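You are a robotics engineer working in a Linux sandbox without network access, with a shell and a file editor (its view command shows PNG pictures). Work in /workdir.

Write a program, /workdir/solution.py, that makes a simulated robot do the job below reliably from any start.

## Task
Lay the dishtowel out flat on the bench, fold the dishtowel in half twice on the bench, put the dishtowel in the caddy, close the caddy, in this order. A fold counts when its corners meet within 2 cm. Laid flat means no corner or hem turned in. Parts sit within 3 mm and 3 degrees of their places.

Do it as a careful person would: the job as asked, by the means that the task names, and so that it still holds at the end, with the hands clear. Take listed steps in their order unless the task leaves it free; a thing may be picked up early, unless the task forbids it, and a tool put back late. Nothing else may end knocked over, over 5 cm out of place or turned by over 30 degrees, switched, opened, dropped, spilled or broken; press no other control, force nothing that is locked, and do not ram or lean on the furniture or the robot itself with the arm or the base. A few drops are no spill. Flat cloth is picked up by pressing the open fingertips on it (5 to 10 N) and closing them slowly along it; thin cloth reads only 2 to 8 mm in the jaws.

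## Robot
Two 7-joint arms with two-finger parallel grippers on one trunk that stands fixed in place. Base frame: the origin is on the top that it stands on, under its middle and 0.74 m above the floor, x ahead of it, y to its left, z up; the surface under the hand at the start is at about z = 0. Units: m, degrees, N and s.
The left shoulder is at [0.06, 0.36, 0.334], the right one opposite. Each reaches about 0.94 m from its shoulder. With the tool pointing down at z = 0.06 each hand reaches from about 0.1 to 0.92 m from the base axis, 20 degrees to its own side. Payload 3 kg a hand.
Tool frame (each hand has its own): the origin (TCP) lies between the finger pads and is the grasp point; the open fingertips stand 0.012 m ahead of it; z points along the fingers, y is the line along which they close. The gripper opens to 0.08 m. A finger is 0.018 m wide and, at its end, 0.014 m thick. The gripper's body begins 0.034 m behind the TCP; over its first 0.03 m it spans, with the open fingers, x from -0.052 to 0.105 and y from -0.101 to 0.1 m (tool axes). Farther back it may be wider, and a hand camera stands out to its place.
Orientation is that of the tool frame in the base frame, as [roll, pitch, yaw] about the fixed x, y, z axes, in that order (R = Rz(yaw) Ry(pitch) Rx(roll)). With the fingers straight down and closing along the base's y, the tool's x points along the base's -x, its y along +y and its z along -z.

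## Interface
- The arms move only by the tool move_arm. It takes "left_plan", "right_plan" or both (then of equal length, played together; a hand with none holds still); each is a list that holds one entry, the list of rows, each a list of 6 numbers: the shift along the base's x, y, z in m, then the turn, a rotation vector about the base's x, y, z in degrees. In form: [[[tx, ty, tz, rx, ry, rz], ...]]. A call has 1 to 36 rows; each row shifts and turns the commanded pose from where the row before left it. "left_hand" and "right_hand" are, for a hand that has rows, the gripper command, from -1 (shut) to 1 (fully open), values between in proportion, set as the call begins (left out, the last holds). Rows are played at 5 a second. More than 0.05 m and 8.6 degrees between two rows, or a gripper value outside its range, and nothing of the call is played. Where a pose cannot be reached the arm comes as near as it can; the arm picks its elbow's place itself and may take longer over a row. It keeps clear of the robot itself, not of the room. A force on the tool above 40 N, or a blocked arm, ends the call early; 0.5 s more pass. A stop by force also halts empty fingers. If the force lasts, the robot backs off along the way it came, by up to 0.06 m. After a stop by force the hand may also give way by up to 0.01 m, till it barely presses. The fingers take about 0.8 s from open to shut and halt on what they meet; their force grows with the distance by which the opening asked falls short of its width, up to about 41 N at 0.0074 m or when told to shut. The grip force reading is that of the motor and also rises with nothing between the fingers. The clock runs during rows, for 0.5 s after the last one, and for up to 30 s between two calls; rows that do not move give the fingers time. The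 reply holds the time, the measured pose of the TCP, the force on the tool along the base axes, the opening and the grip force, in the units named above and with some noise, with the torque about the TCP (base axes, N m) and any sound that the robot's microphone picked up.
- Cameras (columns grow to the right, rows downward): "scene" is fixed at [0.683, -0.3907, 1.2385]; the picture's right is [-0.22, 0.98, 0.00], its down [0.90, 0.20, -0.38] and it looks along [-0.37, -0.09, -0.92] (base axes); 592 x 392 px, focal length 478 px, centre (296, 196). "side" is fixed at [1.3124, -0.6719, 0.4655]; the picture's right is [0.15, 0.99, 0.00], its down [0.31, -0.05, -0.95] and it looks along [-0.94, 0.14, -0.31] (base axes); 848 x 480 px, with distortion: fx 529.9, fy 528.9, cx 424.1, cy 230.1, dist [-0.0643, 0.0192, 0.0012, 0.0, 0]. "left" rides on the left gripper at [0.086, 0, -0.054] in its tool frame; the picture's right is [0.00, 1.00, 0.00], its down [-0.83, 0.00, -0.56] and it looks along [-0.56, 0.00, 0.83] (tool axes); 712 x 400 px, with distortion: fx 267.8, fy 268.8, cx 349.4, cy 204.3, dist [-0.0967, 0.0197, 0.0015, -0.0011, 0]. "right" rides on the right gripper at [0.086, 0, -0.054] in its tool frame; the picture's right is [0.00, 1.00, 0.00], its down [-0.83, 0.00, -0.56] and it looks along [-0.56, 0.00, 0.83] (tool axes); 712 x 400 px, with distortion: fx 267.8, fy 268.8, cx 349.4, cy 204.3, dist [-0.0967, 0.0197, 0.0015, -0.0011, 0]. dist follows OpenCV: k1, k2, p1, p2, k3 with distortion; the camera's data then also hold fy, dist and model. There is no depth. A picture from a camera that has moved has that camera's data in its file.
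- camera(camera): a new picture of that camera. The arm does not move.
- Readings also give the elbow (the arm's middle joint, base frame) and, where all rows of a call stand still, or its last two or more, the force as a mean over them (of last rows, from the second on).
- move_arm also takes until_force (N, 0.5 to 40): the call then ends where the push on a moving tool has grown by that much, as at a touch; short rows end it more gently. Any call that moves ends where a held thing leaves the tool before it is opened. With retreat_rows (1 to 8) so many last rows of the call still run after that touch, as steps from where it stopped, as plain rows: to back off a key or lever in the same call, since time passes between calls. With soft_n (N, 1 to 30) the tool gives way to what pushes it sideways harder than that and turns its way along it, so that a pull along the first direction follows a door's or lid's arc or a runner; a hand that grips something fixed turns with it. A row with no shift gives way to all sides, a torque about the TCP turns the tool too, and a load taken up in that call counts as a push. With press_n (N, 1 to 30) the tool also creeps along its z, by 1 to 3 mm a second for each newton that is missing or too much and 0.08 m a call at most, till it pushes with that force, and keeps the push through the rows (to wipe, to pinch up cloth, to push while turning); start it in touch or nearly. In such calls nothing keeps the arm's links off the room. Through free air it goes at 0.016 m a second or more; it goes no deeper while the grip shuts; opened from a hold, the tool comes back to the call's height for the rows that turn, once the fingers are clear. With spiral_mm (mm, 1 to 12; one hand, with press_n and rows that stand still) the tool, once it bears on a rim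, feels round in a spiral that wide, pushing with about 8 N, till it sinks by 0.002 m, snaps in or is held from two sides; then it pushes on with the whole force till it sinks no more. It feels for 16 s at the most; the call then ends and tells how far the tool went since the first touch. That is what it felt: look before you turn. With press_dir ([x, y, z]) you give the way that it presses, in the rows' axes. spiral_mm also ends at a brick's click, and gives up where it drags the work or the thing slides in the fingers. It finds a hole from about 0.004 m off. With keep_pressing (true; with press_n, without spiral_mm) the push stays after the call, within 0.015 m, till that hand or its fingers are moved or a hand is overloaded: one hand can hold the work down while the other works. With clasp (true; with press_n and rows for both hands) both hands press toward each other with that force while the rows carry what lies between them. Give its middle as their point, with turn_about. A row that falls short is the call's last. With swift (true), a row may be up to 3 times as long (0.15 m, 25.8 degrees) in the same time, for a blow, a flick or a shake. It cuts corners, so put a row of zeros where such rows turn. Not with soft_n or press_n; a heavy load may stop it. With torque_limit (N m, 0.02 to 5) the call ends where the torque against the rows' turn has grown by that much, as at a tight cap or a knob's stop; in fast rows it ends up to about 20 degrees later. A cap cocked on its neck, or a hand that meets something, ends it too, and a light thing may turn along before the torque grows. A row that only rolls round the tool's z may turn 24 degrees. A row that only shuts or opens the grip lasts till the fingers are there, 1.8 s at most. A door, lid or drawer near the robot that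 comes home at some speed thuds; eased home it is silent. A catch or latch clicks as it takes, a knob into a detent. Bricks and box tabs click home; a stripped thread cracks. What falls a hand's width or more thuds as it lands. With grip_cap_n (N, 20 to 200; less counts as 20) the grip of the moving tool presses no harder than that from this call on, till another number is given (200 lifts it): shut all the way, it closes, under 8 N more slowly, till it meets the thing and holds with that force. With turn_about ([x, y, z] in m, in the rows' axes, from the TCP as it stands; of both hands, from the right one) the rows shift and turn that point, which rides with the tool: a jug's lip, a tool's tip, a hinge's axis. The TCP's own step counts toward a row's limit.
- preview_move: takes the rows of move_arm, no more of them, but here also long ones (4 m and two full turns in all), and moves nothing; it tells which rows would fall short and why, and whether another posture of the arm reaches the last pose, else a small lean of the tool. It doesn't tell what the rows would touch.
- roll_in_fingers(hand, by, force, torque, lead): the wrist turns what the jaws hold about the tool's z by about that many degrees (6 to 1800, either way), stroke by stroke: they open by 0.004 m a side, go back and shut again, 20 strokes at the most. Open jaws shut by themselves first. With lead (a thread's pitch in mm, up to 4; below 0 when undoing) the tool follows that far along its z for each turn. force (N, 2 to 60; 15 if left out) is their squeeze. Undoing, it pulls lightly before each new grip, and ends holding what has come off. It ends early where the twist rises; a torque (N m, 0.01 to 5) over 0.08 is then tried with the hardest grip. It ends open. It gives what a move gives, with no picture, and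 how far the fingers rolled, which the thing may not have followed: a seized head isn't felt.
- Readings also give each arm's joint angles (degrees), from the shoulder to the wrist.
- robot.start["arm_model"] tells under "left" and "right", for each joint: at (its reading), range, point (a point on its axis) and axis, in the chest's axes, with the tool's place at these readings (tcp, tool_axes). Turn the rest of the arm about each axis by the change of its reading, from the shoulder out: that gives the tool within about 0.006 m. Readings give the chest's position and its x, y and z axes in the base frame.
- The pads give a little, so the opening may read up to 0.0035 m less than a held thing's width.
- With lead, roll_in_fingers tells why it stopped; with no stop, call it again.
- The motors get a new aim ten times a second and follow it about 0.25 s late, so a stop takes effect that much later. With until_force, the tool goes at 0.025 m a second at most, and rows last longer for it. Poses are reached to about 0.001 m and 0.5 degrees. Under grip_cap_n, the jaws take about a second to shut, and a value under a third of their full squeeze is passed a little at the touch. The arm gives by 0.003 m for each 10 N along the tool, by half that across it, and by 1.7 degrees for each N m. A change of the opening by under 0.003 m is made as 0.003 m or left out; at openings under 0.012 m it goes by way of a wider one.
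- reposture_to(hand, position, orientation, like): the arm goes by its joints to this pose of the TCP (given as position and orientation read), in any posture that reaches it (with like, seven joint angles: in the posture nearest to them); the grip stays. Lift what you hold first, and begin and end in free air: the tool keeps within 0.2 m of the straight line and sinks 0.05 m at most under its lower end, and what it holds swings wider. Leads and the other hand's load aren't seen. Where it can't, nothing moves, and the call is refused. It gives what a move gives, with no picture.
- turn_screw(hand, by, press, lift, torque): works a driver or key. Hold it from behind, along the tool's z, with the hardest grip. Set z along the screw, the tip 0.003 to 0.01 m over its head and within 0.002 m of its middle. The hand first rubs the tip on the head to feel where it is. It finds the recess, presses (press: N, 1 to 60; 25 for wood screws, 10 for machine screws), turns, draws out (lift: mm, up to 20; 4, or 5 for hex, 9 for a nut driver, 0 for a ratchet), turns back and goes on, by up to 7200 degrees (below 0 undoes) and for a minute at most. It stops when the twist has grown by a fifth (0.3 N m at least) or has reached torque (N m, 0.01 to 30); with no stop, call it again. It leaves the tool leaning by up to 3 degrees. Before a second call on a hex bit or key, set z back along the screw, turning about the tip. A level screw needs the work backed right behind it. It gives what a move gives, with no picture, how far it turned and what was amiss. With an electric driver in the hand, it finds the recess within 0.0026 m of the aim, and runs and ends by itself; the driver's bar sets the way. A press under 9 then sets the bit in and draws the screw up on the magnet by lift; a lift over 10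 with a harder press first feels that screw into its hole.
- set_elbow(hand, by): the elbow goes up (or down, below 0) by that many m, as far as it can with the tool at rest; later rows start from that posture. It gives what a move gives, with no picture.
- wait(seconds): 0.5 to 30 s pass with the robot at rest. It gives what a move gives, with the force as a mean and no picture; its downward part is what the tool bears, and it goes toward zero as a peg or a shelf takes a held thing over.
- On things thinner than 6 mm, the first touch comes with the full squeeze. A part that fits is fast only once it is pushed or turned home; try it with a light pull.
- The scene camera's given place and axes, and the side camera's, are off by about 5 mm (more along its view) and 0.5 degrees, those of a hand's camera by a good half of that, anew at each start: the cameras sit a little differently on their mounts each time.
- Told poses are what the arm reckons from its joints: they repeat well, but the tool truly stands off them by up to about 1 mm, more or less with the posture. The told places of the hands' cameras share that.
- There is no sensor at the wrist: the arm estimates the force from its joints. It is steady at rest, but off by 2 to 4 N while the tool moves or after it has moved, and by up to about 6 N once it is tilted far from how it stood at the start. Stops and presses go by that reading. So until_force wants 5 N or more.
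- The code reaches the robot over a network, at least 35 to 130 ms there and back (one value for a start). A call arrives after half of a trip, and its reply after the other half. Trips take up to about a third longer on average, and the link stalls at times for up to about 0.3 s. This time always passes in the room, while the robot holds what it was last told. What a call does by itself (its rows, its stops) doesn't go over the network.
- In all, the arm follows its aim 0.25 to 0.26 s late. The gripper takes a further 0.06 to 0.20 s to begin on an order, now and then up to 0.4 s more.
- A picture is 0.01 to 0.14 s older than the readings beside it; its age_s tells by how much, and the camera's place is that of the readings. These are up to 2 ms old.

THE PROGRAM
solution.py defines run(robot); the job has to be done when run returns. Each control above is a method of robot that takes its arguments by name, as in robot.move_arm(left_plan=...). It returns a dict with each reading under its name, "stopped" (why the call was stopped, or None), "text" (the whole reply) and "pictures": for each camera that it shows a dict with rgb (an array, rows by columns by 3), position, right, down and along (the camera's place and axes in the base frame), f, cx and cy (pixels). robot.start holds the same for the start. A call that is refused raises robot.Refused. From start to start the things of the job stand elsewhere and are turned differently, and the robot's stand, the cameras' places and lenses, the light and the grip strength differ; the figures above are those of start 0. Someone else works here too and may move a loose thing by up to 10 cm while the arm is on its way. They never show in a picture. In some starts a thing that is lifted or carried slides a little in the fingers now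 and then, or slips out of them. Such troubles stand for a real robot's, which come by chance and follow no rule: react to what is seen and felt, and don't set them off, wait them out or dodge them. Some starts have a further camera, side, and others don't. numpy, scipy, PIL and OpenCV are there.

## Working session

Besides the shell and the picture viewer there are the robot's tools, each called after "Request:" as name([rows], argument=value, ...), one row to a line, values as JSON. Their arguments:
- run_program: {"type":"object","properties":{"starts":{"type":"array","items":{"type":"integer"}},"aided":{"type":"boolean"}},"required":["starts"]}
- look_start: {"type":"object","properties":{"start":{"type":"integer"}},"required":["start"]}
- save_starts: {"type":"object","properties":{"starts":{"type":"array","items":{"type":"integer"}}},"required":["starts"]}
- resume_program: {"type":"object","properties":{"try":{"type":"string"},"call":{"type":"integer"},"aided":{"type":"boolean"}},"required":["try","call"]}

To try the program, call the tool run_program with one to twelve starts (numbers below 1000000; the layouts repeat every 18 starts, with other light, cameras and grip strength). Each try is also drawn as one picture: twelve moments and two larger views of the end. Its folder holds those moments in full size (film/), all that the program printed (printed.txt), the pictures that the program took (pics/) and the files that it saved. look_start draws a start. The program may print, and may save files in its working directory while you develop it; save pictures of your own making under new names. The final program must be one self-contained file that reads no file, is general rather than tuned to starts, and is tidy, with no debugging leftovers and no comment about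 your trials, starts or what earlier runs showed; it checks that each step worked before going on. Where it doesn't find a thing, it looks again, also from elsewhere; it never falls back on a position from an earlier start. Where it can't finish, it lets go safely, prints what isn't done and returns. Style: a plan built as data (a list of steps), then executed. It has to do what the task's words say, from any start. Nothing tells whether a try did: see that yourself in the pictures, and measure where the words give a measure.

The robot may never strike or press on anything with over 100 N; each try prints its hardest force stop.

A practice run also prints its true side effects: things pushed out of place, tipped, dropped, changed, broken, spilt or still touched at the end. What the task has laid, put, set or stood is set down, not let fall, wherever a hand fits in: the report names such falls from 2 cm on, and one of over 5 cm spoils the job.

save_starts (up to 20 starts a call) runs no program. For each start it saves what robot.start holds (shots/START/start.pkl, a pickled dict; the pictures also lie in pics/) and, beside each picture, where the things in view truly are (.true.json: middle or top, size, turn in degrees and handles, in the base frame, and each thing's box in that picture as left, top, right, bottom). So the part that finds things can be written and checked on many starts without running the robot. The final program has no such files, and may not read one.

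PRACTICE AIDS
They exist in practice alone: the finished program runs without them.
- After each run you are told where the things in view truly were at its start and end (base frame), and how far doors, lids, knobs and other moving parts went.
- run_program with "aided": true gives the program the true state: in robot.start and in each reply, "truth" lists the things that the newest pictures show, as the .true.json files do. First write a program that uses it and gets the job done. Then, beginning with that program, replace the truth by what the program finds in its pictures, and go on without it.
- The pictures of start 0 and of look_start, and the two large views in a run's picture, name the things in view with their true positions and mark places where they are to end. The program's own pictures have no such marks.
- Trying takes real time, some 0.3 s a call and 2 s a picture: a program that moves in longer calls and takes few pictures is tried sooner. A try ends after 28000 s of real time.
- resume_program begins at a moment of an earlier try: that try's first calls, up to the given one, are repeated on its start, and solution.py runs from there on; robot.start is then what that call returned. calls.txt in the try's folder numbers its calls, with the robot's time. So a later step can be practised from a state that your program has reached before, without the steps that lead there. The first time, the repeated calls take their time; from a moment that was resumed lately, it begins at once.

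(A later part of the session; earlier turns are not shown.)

```bash
cd /workdir && cat src/b_vision.py
```

```text
# ---------------------------------------------------------------- pictures

def colour_cast(picture):
    """The tint of a camera, from a picture that is mostly bench and wall."""
    rgb = cv2.GaussianBlur(np.asarray(picture["rgb"], np.float32), (0, 0), 2)[::4, ::4].reshape(-1, 3) + 1
    tints = rgb / rgb.mean(1, keepdims=True)
    tints = tints[(rgb.max(1) < 245) & (rgb.mean(1) > np.percentile(rgb.mean(1), 25))]
    cast = np.median(tints, 0)
    for _ in range(3):
        distance = np.linalg.norm(tints - cast, axis=1)
        cast = tints[distance <= np.percentile(distance, 40)].mean(0)
    return cast


class View:
    """A picture with its camera. mount is the camera's shift (m) and turn (rad) on its holder, cast its tint."""

    def __init__(self, picture, mount, cast):
        self.rgb = cv2.GaussianBlur(np.asarray(picture["rgb"] / cast, np.float32), (0, 0), 0.7)
        self.told = np.array(picture["position"]), np.array([picture["right"], picture["down"], picture["along"]])
        self.matrix = np.array([[picture["f"], 0, picture["cx"]],
                                [0, picture.get("fy", picture["f"]), picture["cy"]], [0, 0, 1]], float)
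        self.dist = np.array(picture.get("dist", [0] * 5), float)
        self.remount(mount)

    def remount(self, mount):
        self.origin = self.told[0] + mount[:3] @ self.told[1]
        self.axes = Rotation.from_rotvec(np.array(mount[3:])).as_matrix() @ self.told[1]

    def project(self, points):
        q = (np.asarray(points, float) - self.origin) @ self.axes.T
        depth = np.maximum(q[..., 2], 1e-6)
        x, y = q[..., 0] / depth, q[..., 1] / depth
        k1, k2, p1, p2, k3 = self.dist
        r = np.minimum(x * x + y * y, 5.0)
        s = 1 + r * (k1 + r * (k2 + r * k3))
        u = x * s + 2 * p1 * x * y + p2 * (r + 2 * x * x)
        v = y * s + p1 * (r + 2 * y * y) + 2 * p2 * x * y
        return np.stack([u, v], -1) * self.matrix.diagonal()[:2] + self.matrix[:2, 2] - 0.5

    def sights(self, pixels):
        """The lines of sight through pixels, in the camera's axes."""
        flat = np.asarray(pixels, float).reshape(-1, 1, 2) + 0.5
        flat = cv2.undistortPointsIter(flat, self.matrix, self.dist, None, None, (3, 30, 1e-9)).reshape(-1, 2)
        return np.c_[flat, np.ones(len(flat))]

    def on_level(self, sights, z):
        d = sights @ self.axes
        return self.origin[:2] + d[:, :2] * ((z - self.origin[2]) / np.minimum(d[:, 2:], -1e-3))

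    def in_the_clear(self, pixels):
        """Which pixels lie away from the picture's border and from the hand's own fingers."""
        u, v = np.asarray(pixels, float).T
        right, down = ((np.c_[u, v] - self.matrix[:2, 2]) / self.matrix[0, 0]).T
        fingers = (down > 0.29) & (np.abs(right) < 0.35 + 0.9 * down)
        return (u > 3) & (v > 3) & (u < self.rgb.shape[1] - 4) & (v < self.rgb.shape[0] - 4) & ~fingers

    def yellow(self):
        r, g, b = np.moveaxis(self.rgb, -1, 0)
        return (np.minimum(r, g) - b) / (np.maximum(r, g) + 8)

    def teal_shapes(self):
        """For each teal thing, the lines of sight that graze it."""
        r, g, b = np.moveaxis(self.rgb, -1, 0)
        teal = np.minimum(g, b) - r
        labels, count = ndimage.label(teal > 0.22 * (np.maximum(g, b) + 8))
        edge = cv2.resize(teal - 0.5 * ndimage.grey_dilation(teal, 5), None, fx=3, fy=3, interpolation=cv2.INTER_CUBIC)
        covered = ndimage.binary_dilation(self.yellow() > 0.25, iterations=2)
        shapes = []
        for label in np.nonzero(np.bincount(labels.ravel())[1:] > 1200)[0] + 1:
            blob = np.kron(labels == label, np.ones((3, 3), np.uint8))
            inner, outer = (change(blob, np.ones((11, 11))) > 0 for change in (cv2.erode, cv2.dilate))
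            mask = (inner | (outer & (edge > 0))).astype(np.uint8)
            ring = max(cv2.findContours(mask, cv2.RETR_EXTERNAL, cv2.CHAIN_APPROX_NONE)[0], key=len)[::6, 0]
            pixels = (ring - 1) / 3
            clear = self.in_the_clear(pixels)
            usable = clear & ~covered[ring[:, 1] // 3, ring[:, 0] // 3]
            if usable.sum() > 20:
                shapes.append(Shape(self, self.sights(pixels), usable, clear.mean() > 0.93))
        return shapes

    def lowest_cloth(self, xy):
        """The height of the lowest point of the towel, which hangs over xy."""
        yellow = self.yellow()
        pixels = np.argwhere(ndimage.binary_propagation(yellow > 0.45, mask=yellow > 0.22))[:, ::-1]
        if len(pixels) > 200:
            d = self.sights(pixels) @ self.axes
            points = self.origin + d * (xy[1] - self.origin[1]) / d[:, 1:2]
            heights = np.sort(points[np.abs(points[:, 0] - xy[0]) < 0.12, 2])
            if len(heights) > 200:
                return heights[3]
        raise Trouble("the hanging towel is not in view")

    def from_above(self, image, low, high, z, cell):
        x, y = np.meshgrid(np.arange(low[0], high[0], cell), np.arange(low[1], high[1], cell), indexing="ij")
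        pixels = self.project(np.stack([x, y, np.full_like(x, z)], -1)).astype(np.float32)
        return cv2.remap(image, pixels[..., 0], pixels[..., 1], cv2.INTER_LINEAR)


class Shape:
    """The silhouette of the caddy or of its lid."""

    def __init__(self, view, sights, usable, whole):
        self.view, self.sights, self.whole = view, sights[usable], whole
        centre, size, angle = cv2.minAreaRect(view.on_level(sights, 0.03).astype(np.float32))
        self.rough = Box(np.array(centre), angle + (0 if size[0] > size[1] else 90))

    def misfit(self, box, heights):
        return np.min([outside_box(self.view.on_level(self.sights, z), box) for z in np.linspace(*heights, 4)], 0)

    def fit(self, heights):
        """The best place for a box that spans these heights, and how far the silhouette is off it."""
        best = optimize.least_squares(lambda v: self.misfit(Box(v[:2], v[2]), heights),
                                      np.r_[self.rough.centre, self.rough.yaw], loss="soft_l1", f_scale=0.001,
                                      x_scale=[0.001, 0.001, 0.5])
        return Box(best.x[:2], near(best.x[2], 0, 180)), float(np.percentile(np.abs(best.fun), 70))


def camera_mount(shapes, box, heights):
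    """How a hand camera sits on its holder, from its views of one box."""
    scale = np.array([0.003] * 3 + [0.005] * 3 + [0.001, 0.001, 0.5, 0.0005])

    def misfit(v):
        mount, place = (v * scale)[:6], (v * scale)[6:]
        for shape in shapes:
            shape.view.remount(mount)
        moved = Box(box.centre + place[:2], box.yaw + place[2])
        return np.concatenate([(shape.misfit(moved, heights) - place[3]) / 0.001 for shape in shapes]
                              + [v[:6], v[9:]])

    return (optimize.least_squares(misfit, np.zeros(10), loss="soft_l1").x * scale)[:6]


Corner = namedtuple("Corner", "tip inward flaw sides")


class Outline:
    """The towel's silhouette, taken as lying at height z."""

    CELL = 0.001

    def __init__(self, view, z=CLOTH):
        self.view, self.z, self.area = view, z, 0.0
        yellow = view.yellow()
        pixels = np.argwhere(yellow > 0.38)[::7]
        if len(pixels) < 40:
            return
        spots = view.on_level(view.sights(pixels[:, ::-1]), z)
        on_bench = (spots[:, 0] < BENCH_FRONT) & (np.linalg.norm(spots - view.origin[:2], axis=1) < 0.7)
        if on_bench.sum() < 40:
            return
        level = 0.55 * np.median(yellow[tuple(pixels[on_bench].T)])
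        self.low = spots[on_bench].min(0) - 0.03
        self.high = np.minimum(spots[on_bench].max(0) + 0.03, [BENCH_FRONT + 0.05, np.inf])
        top = view.from_above(yellow, self.low, self.high, z, self.CELL)
        labels, count = ndimage.label(top > level)
        sizes = np.bincount(labels[top > max(level, 0.38)], minlength=count + 1)
        if sizes.max() < 1000:
            return
        self.mask = ndimage.binary_fill_holes(labels == sizes.argmax())
        self.points = self.low + np.argwhere(self.mask) * self.CELL
        self.area, self.centre = len(self.points) * self.CELL ** 2, self.points.mean(0)
        self.depth = ndimage.distance_transform_edt(np.pad(self.mask, 1))[1:-1, 1:-1] * self.CELL
        ring = max(cv2.findContours(self.mask.astype(np.uint8), cv2.RETR_EXTERNAL, cv2.CHAIN_APPROX_NONE)[0], key=len)
        ring = ndimage.gaussian_filter1d(ring[:, 0, ::-1].astype(float), 1.0, axis=0, mode="wrap")
        if cv2.contourArea(ring.astype(np.float32), True) < 0:
            ring = ring[::-1]
        ring = np.r_[ring, ring[:1]]
        run = np.r_[0, np.cumsum(np.linalg.norm(np.diff(ring, axis=0), axis=1))]
        ring = np.stack([np.interp(np.arange(int(run[-1])), run, ring[:, i]) for i in (0, 1)], 1)
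        self.ring = self.low + ring * self.CELL

    def sample(self, image, points):
        return ndimage.map_coordinates(image, np.moveaxis((points - self.low) / self.CELL, -1, 0), order=1)

    def corner_at(self, i):
        """The corner at this point of the ring. Its flaw is small where two straight hems meet squarely."""
        count, sides = len(self.ring), []
        for sign in (-1, 1):
            part = self.ring[(i + sign * np.arange(6, 45)) % count]
            middle = part.mean(0)
            way = np.linalg.svd(part - middle, full_matrices=False)[2][0]
            way *= np.sign(way @ (part[-1] - part[0]))
            sides.append((middle, way, np.abs((part - middle) @ [way[1], -way[0]]).max()))
        (m, u, crooked_u), (k, v, crooked_v) = sides
        angle = (bearing(u) - bearing(v)) % 360
        tip, blunt = self.ring[i], 0.02
        if 20 < angle < 160:
            crossing = m + u * np.linalg.solve(np.c_[u, -v], k - m)[0]
            blunt = np.linalg.norm(self.ring[(i + np.arange(-8, 9)) % count] - crossing, axis=1).min()
            tip = crossing if blunt < 0.005 else tip
        flaw = abs(angle - 90) / 10 + blunt / 0.002 + max(crooked_u, crooked_v) / 0.001
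        inward = unit(self.points[np.linalg.norm(self.points - tip, axis=1) < 0.06].mean(0) - tip)
        return Corner(tip, inward, flaw, (u, v))

    def corners(self):
        bend = 0
        for span in (10, 25):
            u, v = np.roll(self.ring, span, 0) - self.ring, np.roll(self.ring, -span, 0) - self.ring
            bend = bend + np.degrees(np.arctan2(u[:, 1], u[:, 0]) - np.arctan2(v[:, 1], v[:, 0])) % 360 / 2
        peaks = np.nonzero((bend == ndimage.minimum_filter1d(bend, 31, mode="wrap")) & (bend < 145))[0]
        corners = (self.corner_at(i) for i in peaks if self.ring[i, 0] < BENCH_FRONT)
        return sorted(corners, key=lambda corner: corner.flaw)

    def farthest(self, point):
        return self.corner_at(int(np.linalg.norm(self.ring - point[:2], axis=1).argmax()))

    def seams(self):
        """How much darker than the cloth around it each spot is: hems and folds show as dark lines."""
        light = np.log(self.view.rgb[..., :2].mean(2) + 4)
        light = self.view.from_above(light, self.low, self.high, self.z, self.CELL)
        weight = (self.depth > 0.003).astype(np.float32)
        fine, broad = (cv2.GaussianBlur(light * weight, (0, 0), s) / (cv2.GaussianBlur(weight, (0, 0), s) + 1e-6)
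                       for s in (1.3, 7))
        return (broad - fine) * weight

    def hem_in_view(self, tip, way, length=0.24):
        """The share of a hem that nothing covers, followed from its corner."""
        seams = self.seams()
        seams[self.mask & (self.depth <= 0.003)] = 1
        along, across = np.arange(0, length, 0.004), np.arange(-0.04, 0.0401, 0.001)
        strip = tip + along[:, None, None] * way + across[:, None] * np.array([-way[1], way[0]])
        best = np.where(np.abs(across) < 0.004, 0.0, -np.inf)
        for row in np.clip(self.sample(seams, strip) / 0.04, 0, 1):
            best = np.maximum(best, ndimage.maximum_filter1d(best, 3) - 0.2) + row
        return best.max() / len(along)

    def oblong(self):
        """The smallest rectangle round it: middle, direction of its length (towards +y), length and width."""
        centre, size, angle = cv2.minAreaRect(self.ring.astype(np.float32))
        return np.array(centre), heading(near(angle + (0 if size[0] > size[1] else 90), 90, 180)), max(size), min(size)

    def end(self, way, side):
        """The corner of a strip where its end towards way meets its edge towards side."""
        along, across = self.ring @ way, self.ring @ side
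        last = along > np.percentile(along, 98) - 0.05
        middle = (across[last].min() + across[last].max()) / 2
        reach = np.median(along[last & (np.abs(across - middle) < 0.045)])
        return reach * way + np.median(across[(np.abs(along - reach + 0.03) < 0.02) & (across > middle)]) * side

    def whole(self):
        return self.view.in_the_clear(self.view.project(np.c_[self.ring, np.full(len(self.ring), self.z)])).all()

    def is_covered(self, corner):
        """Whether the edge of another layer runs across a corner."""
        line = corner.tip + np.arange(0.015, 0.075, 0.001)[:, None] * corner.inward
        seams, aside = self.seams(), 0.006 * heading(bearing(corner.inward) + 90)
        return np.median([self.sample(seams, line + k * aside).max() for k in (-1, 0, 1)]) > 0.1

    def is_flat(self):
        """Whether it shows its full size, out to all four corners, and lies wholly on the bench."""
        centre, along, length, width = self.oblong()
        u, v = length / 2 * along, width / 2 * heading(bearing(along) + 90)
        missing = max(np.linalg.norm(self.ring - centre - k, axis=1).min() for k in (u + v, u - v, v - u, -u - v))
        return (self.area > 0.98 * TOWEL.prod() and missing < 0.016 and width > TOWEL[1] - 0.006
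                and self.ring[:, 0].max() < BENCH_FRONT)
```

```bash
cd /workdir && cat src/c_job.py
```

```text
# ---------------------------------------------------------------- the job

# The towel is worked on with its length along y, where both hands reach its ends.
WORK = np.array([0.38, -0.44])
HANG = at((0.41, -0.225), 0.55)
LEFT_END = -0.235
FREE_Y = (-0.70, -0.15)
LID_ASIDE = Box(np.array([0.40, -0.81]), 0.0)
PARKED = {"left": at((0.48, 0.40), 0.30, -40), "right": at((0.42, -0.55), 0.30)}
LOOKOUTS = [(0.35, -0.40), (0.10, -0.75), (0.35, 0.0), (0.35, -0.75), (0.25, -0.20), (0.35, 0.20)]
HANDLE_HEIGHT = 0.029
PRESS = 9.0

# Ways (x, z) of two hands that lay down what hangs between them; True: towards the robot.
# Laid away from the robot, the pinched corners end over the bench's edge, where they drop open.
DIAGONAL_WAYS = {True: [(0.47, 0.31), (0.51, 0.27), (0.48, 0.19), (0.40, 0.10), (0.285, 0.045)],
                 False: [(0.32, 0.31), (0.27, 0.27), (0.31, 0.19), (0.38, 0.10), (0.50, 0.045)]}
HEM_WAYS = {True: [(0.48, 0.33), (0.53, 0.31), (0.52, 0.26), (0.45, 0.19), (0.34, 0.09), (0.275, 0.035)],
            False: [(0.32, 0.33), (0.275, 0.30), (0.30, 0.25), (0.38, 0.18), (0.49, 0.08), (0.555, 0.035)]}
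BACK_HEM = 0.226
CREASE_WAY = [(0.45, 0.10), (0.51, 0.19), (0.53, 0.19), (0.50, 0.14), (0.43, 0.07), (0.36, 0.035)]
# The way (along the caddy from its middle, z) of the hand that draws the folded towel into it.
STOW_WAY = [(-0.35, 0.05), (-0.23, 0.105), (-0.09, 0.105), (-0.02, 0.085), (0.04, 0.06), (0.075, 0.045), (0.082, 0.034)]


class Job:
    def __init__(self, robot):
        self.arms = Arms(robot)
        self.mounts = {hand: np.zeros(6) for hand in HANDS}
        self.casts = {}
        self.boxes = {}
        self.towel_spot = None
        self.caddy_home = None
        self.wall = -0.96

    # ------------------------------------------------------------ looking

    def picture(self, hand):
        picture = self.arms.call("camera", camera=hand)["pictures"][hand]
        if hand not in self.casts:
            self.casts[hand] = colour_cast(picture)
        return View(picture, self.mounts[hand], self.casts[hand])

    def look(self, spot, z=0.30, yaw=0.0):
        xy = np.clip(spot + 0.04 * heading(yaw), [0.0, self.wall + 0.12], [0.52, 0.15])
        self.arms.travel({"right": within_reach("right", at(xy, z, yaw, -22))})
        return self.picture("right")

    def park(self, hand):
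        if apart(self.arms.position(hand), PARKED[hand].p) > 0.02:
            self.arms.travel({hand: PARKED[hand]})

    def find_box(self, kind):
        """Looks down on the caddy or its lid, and elsewhere until all of it is in view."""
        self.park("left")
        known = self.boxes.get(kind)
        spots = ([known.centre] if known else []) + [np.array(spot) for spot in LOOKOUTS]
        for count in range(14):
            if not spots:
                break
            spot = spots.pop(0)
            for shape in self.look(spot, 0.30 + 0.03 * (count % 2)).teal_shapes():
                fits = {name: shape.fit(heights) for name, heights in BOX_HEIGHTS.items()}
                name = min(fits, key=lambda name: fits[name][1])
                box, error = fits[name]
                log('  shape', name, shape.whole, box.centre, box.yaw, {k: round(v[1] * 1000, 1) for k, v in fits.items()})  # dev
                if shape.whole and error < 0.006:
                    self.boxes[name] = Box(box.centre, near(box.yaw, -45, 180))
                    self.wall = min(self.wall, box_corners(box)[:, 1].min())
                    if name == kind and apart(box.centre, spot) < 0.04:
                        log_box(kind, box)  # dev
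                        return self.boxes[kind]
                    if name == kind:
                        spots.insert(0, box.centre)
                elif (shape.rough.centre[0] < BENCH_FRONT and apart(shape.rough.centre, spot) > 0.03 and count < 6
                      and all(apart(shape.rough.centre, seen.centre) > 0.15 for seen in self.boxes.values())):
                    spots.insert(0, shape.rough.centre)
        raise Trouble(f"the {kind} is not to be found")

    def find_towel(self, z=CLOTH):
        self.park("left")
        spots = ([] if self.towel_spot is None else [self.towel_spot]) + [np.array(spot) for spot in LOOKOUTS]
        for spot in spots:
            for again in range(3):
                towel = Outline(self.look(spot, 0.31), z)
                if not towel.area:
                    break
                self.towel_spot = towel.oblong()[0]
                if again == 2 or (towel.whole() and apart(self.towel_spot, spot) < 0.07):
                    self.wall = min(self.wall, towel.ring[:, 1].min() + 0.02)
                    log('TOWEL', towel.area / TOWEL.prod(), *towel.oblong(), np.round([k.flaw for k in towel.corners()[:5]], 1))  # dev
                    return towel
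                spot = self.towel_spot
        raise Trouble("the towel is not to be found")

    # ------------------------------------------------------------ cloth in the hands

    def free(self, hand, pose):
        """Whether the hand reaches a pose near the bench, clear of the walls and of the caddy."""
        points, caddy = hand_points(pose), self.boxes["caddy"]
        low = points[points[:, 2] < BOX_HEIGHTS["caddy"][1] + 0.004]
        fingers = outside_box(pose.p[:2] + np.outer([-0.035, 0.035], heading(pose.yaw + 90)), caddy)
        return (reachable(hand, pose) and reachable(hand, lifted(pose, 0.11))
                and points[:, 1].min() > self.wall and points[:, 0].min() > -0.2
                and (outside_box(low, caddy) > 0.004).all() and abs(fingers.sum()) > 0.03 and (abs(fingers) > 0.015).all())

    def corner_grip(self, hand, corner, either_way=False):
        """A free pose in which the fingers gather a corner along its middle line, or None."""
        spot, side = corner.tip + 0.05 * corner.inward, 1 if hand == "right" else -1
        for twist in (0, 18, -18, 35, -35):
            for lean in (0, -20, 20, -35):
                for sign in (side, -side)[:1 + either_way]:
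                    yaw = near(bearing(corner.inward) - 90 * sign + twist, easy_yaw(hand, spot))
                    pose = at(spot, FINGERTIP + CLOTH, yaw, lean, 2 * sign)
                    if self.free(hand, pose):
                        return pose
        return None

    def any_grip(self, towel, corners):
        """A grip at the first of these corners that allows one, else anywhere on the towel."""
        for corner in corners:
            pose = self.corner_grip("right", corner, either_way=True)
            if pose:
                return pose
        for spot in towel.points[np.argsort(-towel.depth[towel.mask])[::150]]:
            for yaw in (0, 90, -90, 45, -45):
                for lean in (0, -20):
                    if self.free("right", at(spot, 0.027, yaw, lean)):
                        return at(spot, 0.027, yaw, lean)
        raise Trouble("the towel is out of reach")

    def touch(self, poses, gap, rumpled=0.0):
        """Presses the open fingertips on the cloth. Onto rumpled cloth they feel their way from that much higher."""
        arms = self.arms
        if not all(poses.values()):
            raise Trouble("there is no room for the hand at the towel")
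        log('PINCH', {h: np.r_[q.p, q[1:]].round(3).tolist() for h, q in poses.items()})  # dev
        arms.travel({hand: lifted(pose, 0.11) for hand, pose in poses.items()}, gap)
        arms.move({hand: lifted(pose, pose.p[2] + max(rumpled, 0.012)) for hand, pose in poses.items()})
        if rumpled:
            arms.move({hand: lifted(pose, pose.p[2] - 0.003) for hand, pose in poses.items()}, step=0.004, feel=5)
        else:
            arms.move(poses)
        for _ in range(4):
            arms.rest(poses, 4 if rumpled else 5, press_n=PRESS)
            if all(arms.push(hand) > PRESS - 2 for hand in poses):
                return

    def pinch(self, poses, gap=0.06, rumpled=0.0):
        """Shuts the fingers along the cloth and tells if all hands have some. If not, they open again."""
        self.touch(poses, gap, rumpled)
        self.arms.rest(poses, gap=0.0)
        if all(self.arms.gap(hand) > 0.0025 for hand in poses):
            return True
        log('NOTE miss')  # dev
        self.arms.rest(poses, gap=gap)
        return False

    def check_hold(self, hands):
        for hand in hands:
            if not self.arms.holds(hand):
                raise Trouble(f"the {hand} hand holds nothing")

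    def carry(self, ways, **options):
        touched = self.arms.move(ways, **options)
        self.check_hold(ways)
        return touched

    def release(self, hands, z=0.028):
        self.arms.move({hand: lifted(self.arms.pose(hand), z) for hand in hands})
        self.arms.rest(hands, gap=0.06)
        self.arms.rise(hands)

    def let_go(self):
        """Sets down whatever the hands hold, well on the bench, and lifts them."""
        arms = self.arms
        poses = {hand: arms.pose(hand) for hand in HANDS if arms.holds(hand)}
        high = {hand: pose for hand, pose in poses.items() if pose.p[2] > 0.12}
        with suppress(Trouble):
            if high:
                arms.move({hand: at((HANG.p[0], np.clip(pose.p[1], -0.62, -0.25)), 0.12, pose.yaw)
                           for hand, pose in high.items()}, swing=True)
            if poses:
                arms.move({hand: lifted(arms.pose(hand), 0.028) for hand in poses}, step=0.005, feel=5)
        for hand in HANDS:
            with suppress(Trouble):
                if arms.gap(hand) < 0.03:
                    arms.rest([hand], gap=0.04)
                arms.rise([hand])

    # ------------------------------------------------------------ laying the towel flat

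    def hang_and_trail(self):
        """Lets the towel hang from the right hand and lays it down with its lowest point to the left."""
        pose, (x, y, z) = self.arms.pose("right"), HANG.p
        self.carry({"right": [lifted(pose, 0.2), at((x, np.clip(pose.p[1], -0.55, y)), 0.34), HANG]}, swing=True)
        self.arms.travel({"left": at((x, 0.15), 0.19, -90, 48)}, gap=0.08)
        length = float(np.clip(z + 0.01 - self.picture("left").lowest_cloth(HANG.p), 0.2, 0.49))
        log('HANG', length, z - min(c[2] for c in true()['own_corners']) if true() else 0)  # dev
        self.towel_spot = WORK
        self.carry({"right": [at((x, y + 0.02), length + 0.025), at((x, y - 0.45 * length), 0.58 * length),
                              at((x, y - 0.02 - length), 0.10)]})
        return length

    def outline(self, view, z=CLOTH):
        towel = Outline(view, z)
        if not towel.area:
            raise Trouble("the towel is not in view")
        return towel

    def take_tip(self):
        """The left hand takes the far end of what the right hand has laid down, unless another layer covers it."""
        for _ in range(3):
            self.arms.travel({"left": at((HANG.p[0], LEFT_END + 0.01), 0.24, -80, -10)})
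            towel = self.outline(self.picture("left"))
            tip = towel.farthest(self.arms.position("right"))
            tip = next((corner for corner in towel.corners() if corner.flaw < 4 and apart(corner.tip, tip.tip) < 0.03), tip)
            log('TIP', tip.tip, tip.flaw + 100 * towel.is_covered(tip), bearing(tip.inward), apart(tip.tip, self.arms.position('right')))  # dev
            if towel.is_covered(tip):
                return False
            if self.pinch({"left": self.corner_grip("left", tip)}, rumpled=0.025):
                return True
        return False

    def take_diagonal(self, towel):
        """Gets opposite corners into the hands: the lowest point of a hanging towel is a corner."""
        corners = towel.corners()
        for _ in range(6):
            caught = self.pinch({"right": self.any_grip(towel, corners)}, rumpled=0.055)
            if caught and self.hang_and_trail() > 0.42 and self.take_tip():
                return
            last = self.arms.position("right")
            if caught:
                self.release(["right"], 0.04)
            towel = self.find_towel()
            corners = sorted(towel.corners(), key=lambda corner: corner.flaw - 20 * apart(corner.tip, last))
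        raise Trouble("no corner of the towel came to hand")

    def stretch_and_lay(self, way, slack, yaws):
        """Draws the towel taut between the hands, takes both along a way and returns how far apart they are."""
        arms, (x, z) = self.arms, way[0]

        def poses(x, z, span):
            return {"left": at((x, LEFT_END), z, yaws[0], 10 * (x > 0.54)), "right": at((x, LEFT_END - span), z, yaws[1], -18)}

        self.carry({hand: [lifted(arms.pose(hand), 0.07), poses(0.39, 0.2, slack)[hand], poses(x, z, slack)[hand]]
                    for hand in HANDS}, swing=True)
        if not self.carry({"right": poses(x, z, slack + 0.17)["right"]}, step=0.01, feel=5):
            raise Trouble("the towel did not come taut")
        span = arms.position("left")[1] - arms.position("right")[1] - 0.008
        log('SPAN', span)  # dev
        self.towel_spot = WORK
        self.carry({hand: [poses(x, z, span)[hand] for x, z in way[1:]] for hand in HANDS}, step=0.04)
        return span

    def long_hem_corner(self, towel, held, span):
        """The corner that a long hem, lying on top, joins to the held one, or None."""
        for corner in towel.corners():
            hem = max(corner.sides, key=lambda side: side @ (held - corner.tip))
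            if corner.flaw < 6: log('  cand', corner.tip, 'flaw %.1f dist %.2f off %.3f seen %.2f aim %.2f' % (corner.flaw, apart(corner.tip, held) / span, corner.tip[0] - held[0], towel.hem_in_view(corner.tip, hem), hem @ unit(held - corner.tip)))  # dev
            if (corner.flaw < 4 and 0.66 < apart(corner.tip, held) / span < 1.05 and abs(corner.tip[0] - held[0]) > 0.1
                    and hem @ unit(held - corner.tip) > 0.93 and towel.hem_in_view(corner.tip, hem) > 0.7
                    and self.corner_grip("right", corner)):
                return corner
        return None

    def take_long_hem(self, towel):
        """Gets both ends of a long hem into the hands. Returns whether to lay it towards the robot."""
        arms = self.arms
        self.take_diagonal(towel)
        for backward in (True, False, True):
            slack = min(apart(arms.position("left"), arms.position("right")) - 0.04, 0.36)
            span = self.stretch_and_lay(DIAGONAL_WAYS[backward], slack, (0, 0))
            self.release(["right"], 0.032)
            for _ in range(3):
                towel, held = self.outline(self.look(WORK + [0.01, -0.04])), arms.position("left")[:2]
                corner = self.long_hem_corner(towel, held, span)
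                if self.pinch({"right": self.corner_grip("right", corner or towel.farthest(held))}, rumpled=0.025):
                    break
            self.check_hold(HANDS)
            if corner:
                return not backward
        raise Trouble("no long hem came to hand")

    def open_hem(self, towel):
        """The corners of a long hem that both hands can take, the front one first, or None."""
        corners = sorted((corner for corner in towel.corners() if corner.flaw < 4), key=lambda corner: -corner.tip[0])
        for left in corners:
            for right in corners:
                hem = left.tip - right.tip
                if (towel.area > 0.65 * TOWEL.prod() and abs(np.linalg.norm(hem) - TOWEL[0]) < 0.015 and hem[1] > 0.33
                        and self.corner_grip("left", left) and self.corner_grip("right", right)):
                    return {"left": left, "right": right}
        return None

    def draw_back(self, hem):
        """Slides the spread towel wholly onto the bench, with the fingertips near its back hem."""
        def poses(left, along):
            inside = left + 0.045 * heading(bearing(along) - 90)
            return {"left": at(inside - 0.045 * along, 0.018, bearing(along) - 260),
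                    "right": at(inside - (TOWEL[0] - 0.045) * along, 0.02, bearing(along) - 90, -15)}

        self.touch(poses(hem["left"].tip, unit(hem["left"].tip - hem["right"].tip)), 0.03)
        goals = poses(np.array([BACK_HEM, LEFT_END]), heading(90))
        self.arms.move({hand: lifted(goals[hand], self.arms.position(hand)[2]) for hand in HANDS}, step=0.01,
                       press_n=PRESS - 2, press_dir=[0, 0, -1])
        self.arms.rise(HANDS)

    def lay_flat(self):
        towel = self.find_towel()
        for _ in range(7):
            log_corners('flat?')  # dev
            if self.crease_grips(towel):
                return
            hem = self.open_hem(towel)
            if hem and towel.area > 0.88 * TOWEL.prod() and towel.ring[:, 0].max() > BENCH_FRONT:
                log('LAY draw first')  # dev
                self.draw_back(hem)
            else:
                if hem:
                    for hand in HANDS:
                        self.pinch({hand: self.corner_grip(hand, hem[hand])}, rumpled=0.015)
                        self.check_hold([hand])
                    backward = towel.centre[0] > (hem["left"].tip[0] + hem["right"].tip[0]) / 2
                else:
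                    backward = self.take_long_hem(towel)
                log('LAY', 'backward' if backward else 'forward', 'again' if hem else 'first')  # dev
                slack = min(apart(self.arms.position("left"), self.arms.position("right")) - 0.02, 0.27)
                self.stretch_and_lay(HEM_WAYS[bool(backward)], slack, (0, -30) if backward else (-15, 15))
                self.release(HANDS)
            towel = self.find_towel()
        raise Trouble("the towel does not lie flat")

    # ------------------------------------------------------------ folding

    def crease_grips(self, towel):
        """Grips at the middles of the short hems; None unless the towel lies flat and handy."""
        centre, along = towel.oblong()[:2]
        if not towel.is_flat() or along[1] < 0.9:
            return None
        front, grips = heading(bearing(along) - 90), {}
        for hand, sign in (("left", 1), ("right", -1)):
            middle = (towel.end(sign * along, front) + towel.end(sign * along, -front)) / 2
            poses = (at(middle - sign * 0.015 * along + 0.005 * front, FINGERTIP + 1.5 * CLOTH,
                        bearing(along) - 180 + 3, lean) for lean in (0, -10))
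            grips[hand] = next((pose for pose in poses if self.free(hand, pose)), None)
        return grips if all(grips.values()) else None

    def fold_lengthwise(self):
        """Lifts the towel by its middle line, so that it hangs double, and lays it down so."""
        grips = self.crease_grips(self.find_towel())
        if not grips:
            raise Spoilt("the towel no longer lies flat")
        self.pinch(grips)
        self.check_hold(HANDS)
        span, left_y = apart(grips["left"].p, grips["right"].p), LEFT_END - 0.015
        self.carry({hand: [at((x, y), z, -90) for x, z in CREASE_WAY]
                    for hand, y in (("left", left_y), ("right", left_y - span))}, step=0.03)
        self.release(HANDS)
        self.towel_spot = WORK + [0.025, 0.0]

    def find_folded(self, size, layers):
        towel = self.find_towel(layers * CLOTH)
        log_corners('folded %d' % layers); log_spread(layers)  # dev
        if np.abs(np.subtract(towel.oblong()[2:], size)).max() > 0.035 or towel.oblong()[1][1] < 0.9:
            raise Spoilt("the towel is not folded as it should be")
        return towel

    def fold_across(self):
        """Carries the strip's left end over onto its right end."""
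        strip = self.find_folded(TOWEL / [1, 2], 2)
        along = strip.oblong()[1]
        yaw = bearing(along) - 90
        front, gap = heading(yaw), 0.055
        inset = TOWEL[1] / 4 * front
        self.pinch({"right": at(strip.end(along, front) - inset - (gap / 2 - 0.003) * along, 0.02, yaw, 0, -6)}, gap)
        self.check_hold(["right"])
        middle = strip.end(-along, front) - inset + (TOWEL[0] / 2 + 0.017) * along
        self.carry({"right": [at(middle + 0.09 * along, 0.08, yaw), at(middle, 0.166, yaw)]}, step=0.03)
        end = self.outline(self.picture("right"), 2 * CLOTH).end(-along, front) - inset
        log('END', end + inset)  # dev
        goal = end + (gap + 0.002) * along
        self.carry({"right": [at(end + 0.125 * along, 0.09, yaw, 0, 8), at(goal, 0.042, yaw, 0, 12)]}, step=0.03)
        log('GOAL', goal)  # dev
        self.arms.rest(["right"], gap=0.05)
        self.arms.move({"right": [at(goal - 0.023 * along, 0.06, yaw), at(goal - 0.043 * along, 0.11, yaw)]})
        self.towel_spot = end + TOWEL[0] / 4 * along

    # ------------------------------------------------------------ caddy and lid

    def take(self, hand, pose, gap, width):
        """Comes down on a rigid part that should read about this width in the jaws."""
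        self.arms.travel({hand: lifted(pose, 0.12)}, gap)
        self.arms.move({hand: lifted(pose, pose.p[2] + 0.028)})
        if self.arms.move({hand: pose}, step=0.005, feel=6):
            raise Trouble("something is in the way of the fingers")
        self.arms.rest([hand], gap=0.0)
        if not width[0] < self.arms.gap(hand) < width[1]:
            raise Trouble("the fingers missed their hold")

    def slide_caddy(self, goal, tolerance):
        """Slides the caddy along the bench by a long wall."""
        def hold(box):
            return at(box.centre + (BOX[1] / 2 - 0.0015) * heading(box.yaw + 90), 0.048, box.yaw, -10)

        for _ in range(4):
            caddy = self.find_box("caddy")
            if mismatch(caddy, goal) < tolerance:
                return caddy
            self.caddy_home = self.caddy_home or caddy
            self.park("right")
            self.take("left", hold(caddy), 0.03, (0.0012, 0.008))
            shares = np.linspace(0, 1, 2 + int(abs(goal.yaw - caddy.yaw) / 7))[1:]
            self.carry({"left": [hold(Box(caddy.centre + t * (goal.centre - caddy.centre),
                                          caddy.yaw + t * (goal.yaw - caddy.yaw))) for t in shares]}, step=0.025)
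            self.arms.rest(["left"], gap=0.03)
            self.boxes["caddy"] = goal
        raise Trouble("the caddy does not stay where it is put")

    def take_lid(self, lid, level=0.0):
        pose = at(lid.centre, level + HANDLE_HEIGHT, near(lid.yaw, -20, 180))
        self.take("right", pose, 0.05, (0.01, 0.022))
        return pose

    def set_lid_down(self, pose):
        """Lowers the lid until it rests and lets go. Returns how far above the pose it came to rest."""
        self.carry({"right": lifted(pose, pose.p[2] - 0.004)}, step=0.002, feel=6)
        height = self.arms.position("right")[2] - pose.p[2]
        self.arms.rest(["right"], gap=0.05)
        self.arms.rise(["right"], 0.14)
        return height

    def survey(self):
        """Finds the caddy and its lid, and from several views how the right camera sits."""
        caddy = self.find_box("caddy")
        shapes = []
        for z, yaw in ((0.29, 0), (0.24, 90), (0.34, 170)):
            shapes += [shape for shape in self.look(caddy.centre, z, yaw).teal_shapes()
                       if apart(shape.rough.centre, caddy.centre) < 0.03]
        if len(shapes) < 3:
            raise Trouble("the caddy has not kept its place")
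        self.mounts["right"] = camera_mount(shapes, caddy, BOX_HEIGHTS["caddy"])
        log('MOUNT', self.mounts['right'] * 1000, [round(s.fit(BOX_HEIGHTS['caddy'])[1] * 1000, 2) for s in shapes])  # dev
        for s in shapes: log_box('caddy', s.fit(BOX_HEIGHTS['caddy'])[0])  # dev

    def make_room(self):
        caddy = self.find_box("caddy")
        if box_corners(caddy)[:, 1].min() < FREE_Y[1]:
            self.slide_caddy(Box(np.array([caddy.centre[0], FREE_Y[1] + 0.13]), 0.0), 0.015)
        for _ in range(3):
            lid = self.find_box("lid")
            if box_corners(lid)[:, 1].max() < FREE_Y[0]:
                return
            pose, z = self.take_lid(lid), HANDLE_HEIGHT + 0.006
            clearing = (LID_ASIDE.centre[0], max(lid.centre[1], -0.76))
            self.carry({"right": [lifted(pose, z), at(clearing, z, pose.yaw), at(clearing, z), at(LID_ASIDE.centre, z)]},
                       step=0.025)
            self.set_lid_down(at(LID_ASIDE.centre, HANDLE_HEIGHT))
            self.boxes["lid"] = LID_ASIDE
        raise Trouble("the lid is in the way")

    def stow(self):
        """Turns the caddy into line with the folded towel and draws the towel in by its fold."""
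        size = TOWEL / 2
        centre, along = self.find_folded(size, 4).oblong()[:2]
        side_picture()  # dev
        caddy = self.slide_caddy(Box(np.array([min(centre[0], 0.41), centre[1] + 0.50]), -90.0), 0.015)
        packet = self.find_folded(size, 4)
        centre, along = packet.oblong()[:2]
        front, gap = heading(bearing(along) - 90), 0.06
        spine = centre + ((packet.end(along, front) - centre) @ along) * along
        self.pinch({"right": at(spine - (gap / 2 - 0.003) * along, 0.025, bearing(front), 0, -12)}, gap)
        self.check_hold(["right"])
        self.carry({"right": [at(caddy.centre - shift * heading(caddy.yaw), z, caddy.yaw + 90, 0,
                                 -12 * min(1, (z - 0.02) / 0.06)) for shift, z in STOW_WAY]}, step=0.02)
        self.arms.rest(["right"], gap=0.04)
        self.towel_spot = caddy.centre
        self.find_folded(size, 5)

    def return_caddy(self):
        self.slide_caddy(self.caddy_home, 0.003)
        log_spread(6)  # dev

    def close_caddy(self):
        caddy = self.find_box("caddy")
        pose = self.take_lid(self.find_box("lid"))
        low, high, yaw = HANDLE_HEIGHT + 0.006, HANDLE_HEIGHT + 0.063, near(caddy.yaw, 45, 180)
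        beside = (LID_ASIDE.centre[0], box_corners(caddy)[:, 1].min() - 0.14)
        self.carry({"right": [lifted(pose, low), at(beside, low, yaw), at(beside, high, yaw), at(caddy.centre, high, yaw)]},
                   step=0.03)
        side_picture()  # dev
        height = self.set_lid_down(at(caddy.centre, HANDLE_HEIGHT + 0.045, yaw))
        log('LID height', height)  # dev
        for shape in self.look(caddy.centre).teal_shapes():
            log('  closed', shape.fit((0, 0.059)))  # dev
        log(true('caddy lid'), true('caddy'))  # dev
        log_spread(9)  # dev

    def withdraw(self):
        for hand in HANDS:
            self.park(hand)


# ---------------------------------------------------------------- the plan

Step = namedtuple("Step", "what action")

PLAN = [
    Step("find the caddy", Job.survey),
    Step("make room on the bench", Job.make_room),
    Step("lay the towel flat", Job.lay_flat),
    Step("fold the towel once", Job.fold_lengthwise),
    Step("fold the towel again", Job.fold_across),
    Step("put the towel in the caddy", Job.stow),
    Step("put the caddy back in its place", Job.return_caddy),
    Step("close the caddy", Job.close_caddy),
    Step("take the hands away", Job.withdraw),
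]
FRESH_START = 1
MOST_SETBACKS = 6


def run(robot):
    robot = Spy(robot)  # dev
    job, index, setbacks = Job(robot), 0, 0
    while index < len(PLAN):
        try:
            log('STEP', PLAN[index].what)  # dev
            PLAN[index].action(job)
            index += 1
        except Trouble as trouble:
            log('TROUBLE', type(trouble).__name__, trouble)  # dev
            job.let_go()
            setbacks += 1
            if isinstance(trouble, Spoilt):
                index = FRESH_START
            if setbacks > MOST_SETBACKS:
                print(f"Stopped: {trouble}. Not done: {', '.join(step.what for step in PLAN[index:])}.")
                return
        except Enough: return  # dev
```

```bash
cd /workdir && ./build && cat dev/dbg.py && cat sm && ls
```

```text
 1099  6219 54784 solution.py


import time as _time, json as _json, os as _os, re as _re
START = int((_re.findall(r'start(\d+)', _os.getcwd()) or [0])[0])
RUN = int((_re.findall(r'runs.(\d+)', _os.getcwd()) or [0])[0])
_T0 = _time.time()
SPY = None
LIMIT = 450
class Enough(Exception): pass
def log(*a):
    with open('log.txt', 'a') as f: print(*[round(x, 4) if isinstance(x, float) else x.round(4).tolist() if isinstance(x, np.ndarray) else x for x in a], file=f)
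def true(name='dishtowel'):
    t = SPY.truth
    if isinstance(t, dict): t = t['things']
    for x in t or []:
        if x['name'] == name: return x
def log_corners(tag):
    t = true()
    if t: log('TRUE', tag, (np.array(t['own_corners']) * 1000).round().astype(int).tolist(), t['lies_open'], t['top_z'])
def log_spread(n):
    t = true()
    if not t: return
    C = np.array(t['own_corners']) * 1000
    if n == 2:
        C = C[np.argsort(C[:, 1])]; o = []
        for P in (C[:2], C[2:]):
            P = P[np.argsort(P[:, 2])]; o.append((P[1, :2] - P[0, :2]).round().astype(int).tolist())
        log('SPREAD', 2, str(o).replace(' ', ''))
    else: log('SPREAD', n, '=%.0f' % np.linalg.norm(C[:, None, :2] - C[:, :2], axis=2).max())
def log_box(kind, box):
    t = true('caddy' if kind == 'caddy' else 'caddy lid')
    log('BOX', kind, box.centre, box.yaw, *(['err', (box.centre - t['centre'][:2]) * 1000, near(box.yaw - t['yaw'] + 90, 0, 180), 'z', t['centre'][2], t['tilt']] if t else []))
class Spy:
    """development wrapper: logs every call"""
    def __init__(s, robot):
        global SPY
        SPY = s
        s._r = robot; s.start = robot.start; s.Refused = robot.Refused; s.n = 0; s.now = {}; s.truth = robot.start.get('truth'); s.t = robot.start['time']
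    def __getattr__(s, name):
        def call(**k):
            try: r = getattr(s._r, name)(**k)
            except s.Refused as e:
                log('REFUSED', name, str(e)[:200]); raise
            s.n += 1
            if s.t - s.start['time'] > LIMIT: raise Enough
            if r.get('truth'): s.truth = r['truth']
            s.t = r.get('time', s.t); s.now.update({a: b for a, b in r.items() if a.endswith(('_position', '_orientation', '_gap'))})
            head = f"[{s.n} t={s.t:.1f} rt={_time.time()-_T0:.0f}]"
            if name == 'camera':
                t = true()
                log(head, 'pic', k['camera'], *([t['own_corners'], t['lies_open'], t['top_z']] if t else []))
                p = r['pictures'][k['camera']]
                cv2.imwrite(f"v{s.n:03d}_{k['camera']}.png", np.ascontiguousarray(p['rgb'][:, :, ::-1]))
                _json.dump({**{a: np.asarray(b).tolist() for a, b in p.items() if a != 'rgb'}, 'truth': s.truth,
                            'now': s.now},
                           open(f"v{s.n:03d}_{k['camera']}.json", 'w'))
            elif name == 'preview_move': log(head, r['text'])
            else:
                hs = [h for h in ('left', 'right') if h + '_plan' in k or k.get('hand') == h] or ['left', 'right']
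                o = {a: b for a, b in k.items() if not a.endswith('_plan') and a not in ('position', 'orientation', 'like')}
                extra = [l for l in r['text'].split('\n') if l and not l.startswith(('time', 'left_', 'right_', 'chest', 'stopped')) and 'joints allow' not in l]
                log(head, *[f"{h[0].upper()}{np.round(r[h+'_position'],4 if 'until_force' in k or 'press_n' in k else 3).tolist()} F{r[h+'_contact_force'][2]} g{r[h+'_finger_gap']*1000:.1f}/{r[h+'_finger_force']:.0f} j{r[h+'_joint angles'][2]:.0f}" for h in hs],
                    ' '.join(f'{a}={b:.2f}' if isinstance(b,float) else f'{a}={b}' for a, b in o.items()), ('STOP ' + r['stopped'][8:75]) if r['stopped'] else '', *[l[l.find('(')+1:][:130] if 'out of reach' in l else l for l in extra])
                if (r['stopped'] and 'as much as' not in r['stopped']) or any('out of reach' in l for l in extra): log('    joints', *[r[h+'_joint angles'] for h in hs])
            return r
        return call
def side_picture():
    if 'side' in SPY.start['pictures']: SPY.camera(camera='side')


#!/usr/bin/env python3
import sys,glob,re
for d in sorted(glob.glob(f'/workdir/runs/{sys.argv[1]}_start*'),key=lambda d:int(d.split('start')[-1])):
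    o=[];t='0';why=''
    for l in open(d+'/log.txt'):
        w=l.split()
        if not w: continue
        m=re.match(r'\[(\d+) t=([\d.]+)',l)
        if m:
            n,t=m[1],m[2]; k=re.search(r'row \d+[^:]*: ([^;]*)',l); why=k[1][:26] if k and 'changed' not in k[1] else ''
            if 'passed its limit' in l: o.append('FORCE')
        elif w[0]=='HANG': o.append('H%d/%d'%(float(w[1])*100,float(w[2])*100))
        elif w[0]=='TIP': o.append('T%.0f'%float(w[3]))
        elif w[0]=='SPAN': o.append('S%d'%(float(w[1])*100))
        elif w[0]=='LAY': o.append(w[1][:4].upper()+('*' if w[2]=='again' else ''))
        elif w[0]=='TOWEL': o.append('(%d%%)'%(float(w[1])*100))
        elif w[0]=='TROUBLE': o.append(f'!{n}:'+' '.join(w[2:]).replace('the ','').replace(' of its pose','').replace(' hand','')[:32]+(f'<{why}>' if why else '')+'!')
        elif w[0]=='STEP' and w[1] not in('find','make','lay'): o.append(f'|{n}:'+w[1]+' '+w[-1]+'|')
        elif w[0] in('SPREAD','LID','NOTE'): o.append(l.strip())
    print(d.split('start')[-1],f't={t}',' '.join(o))
build
dev
lg
m1.png
m2.png
m3.png
mont.py
pics
runs
shots
sm
solution.py
src
start0
```

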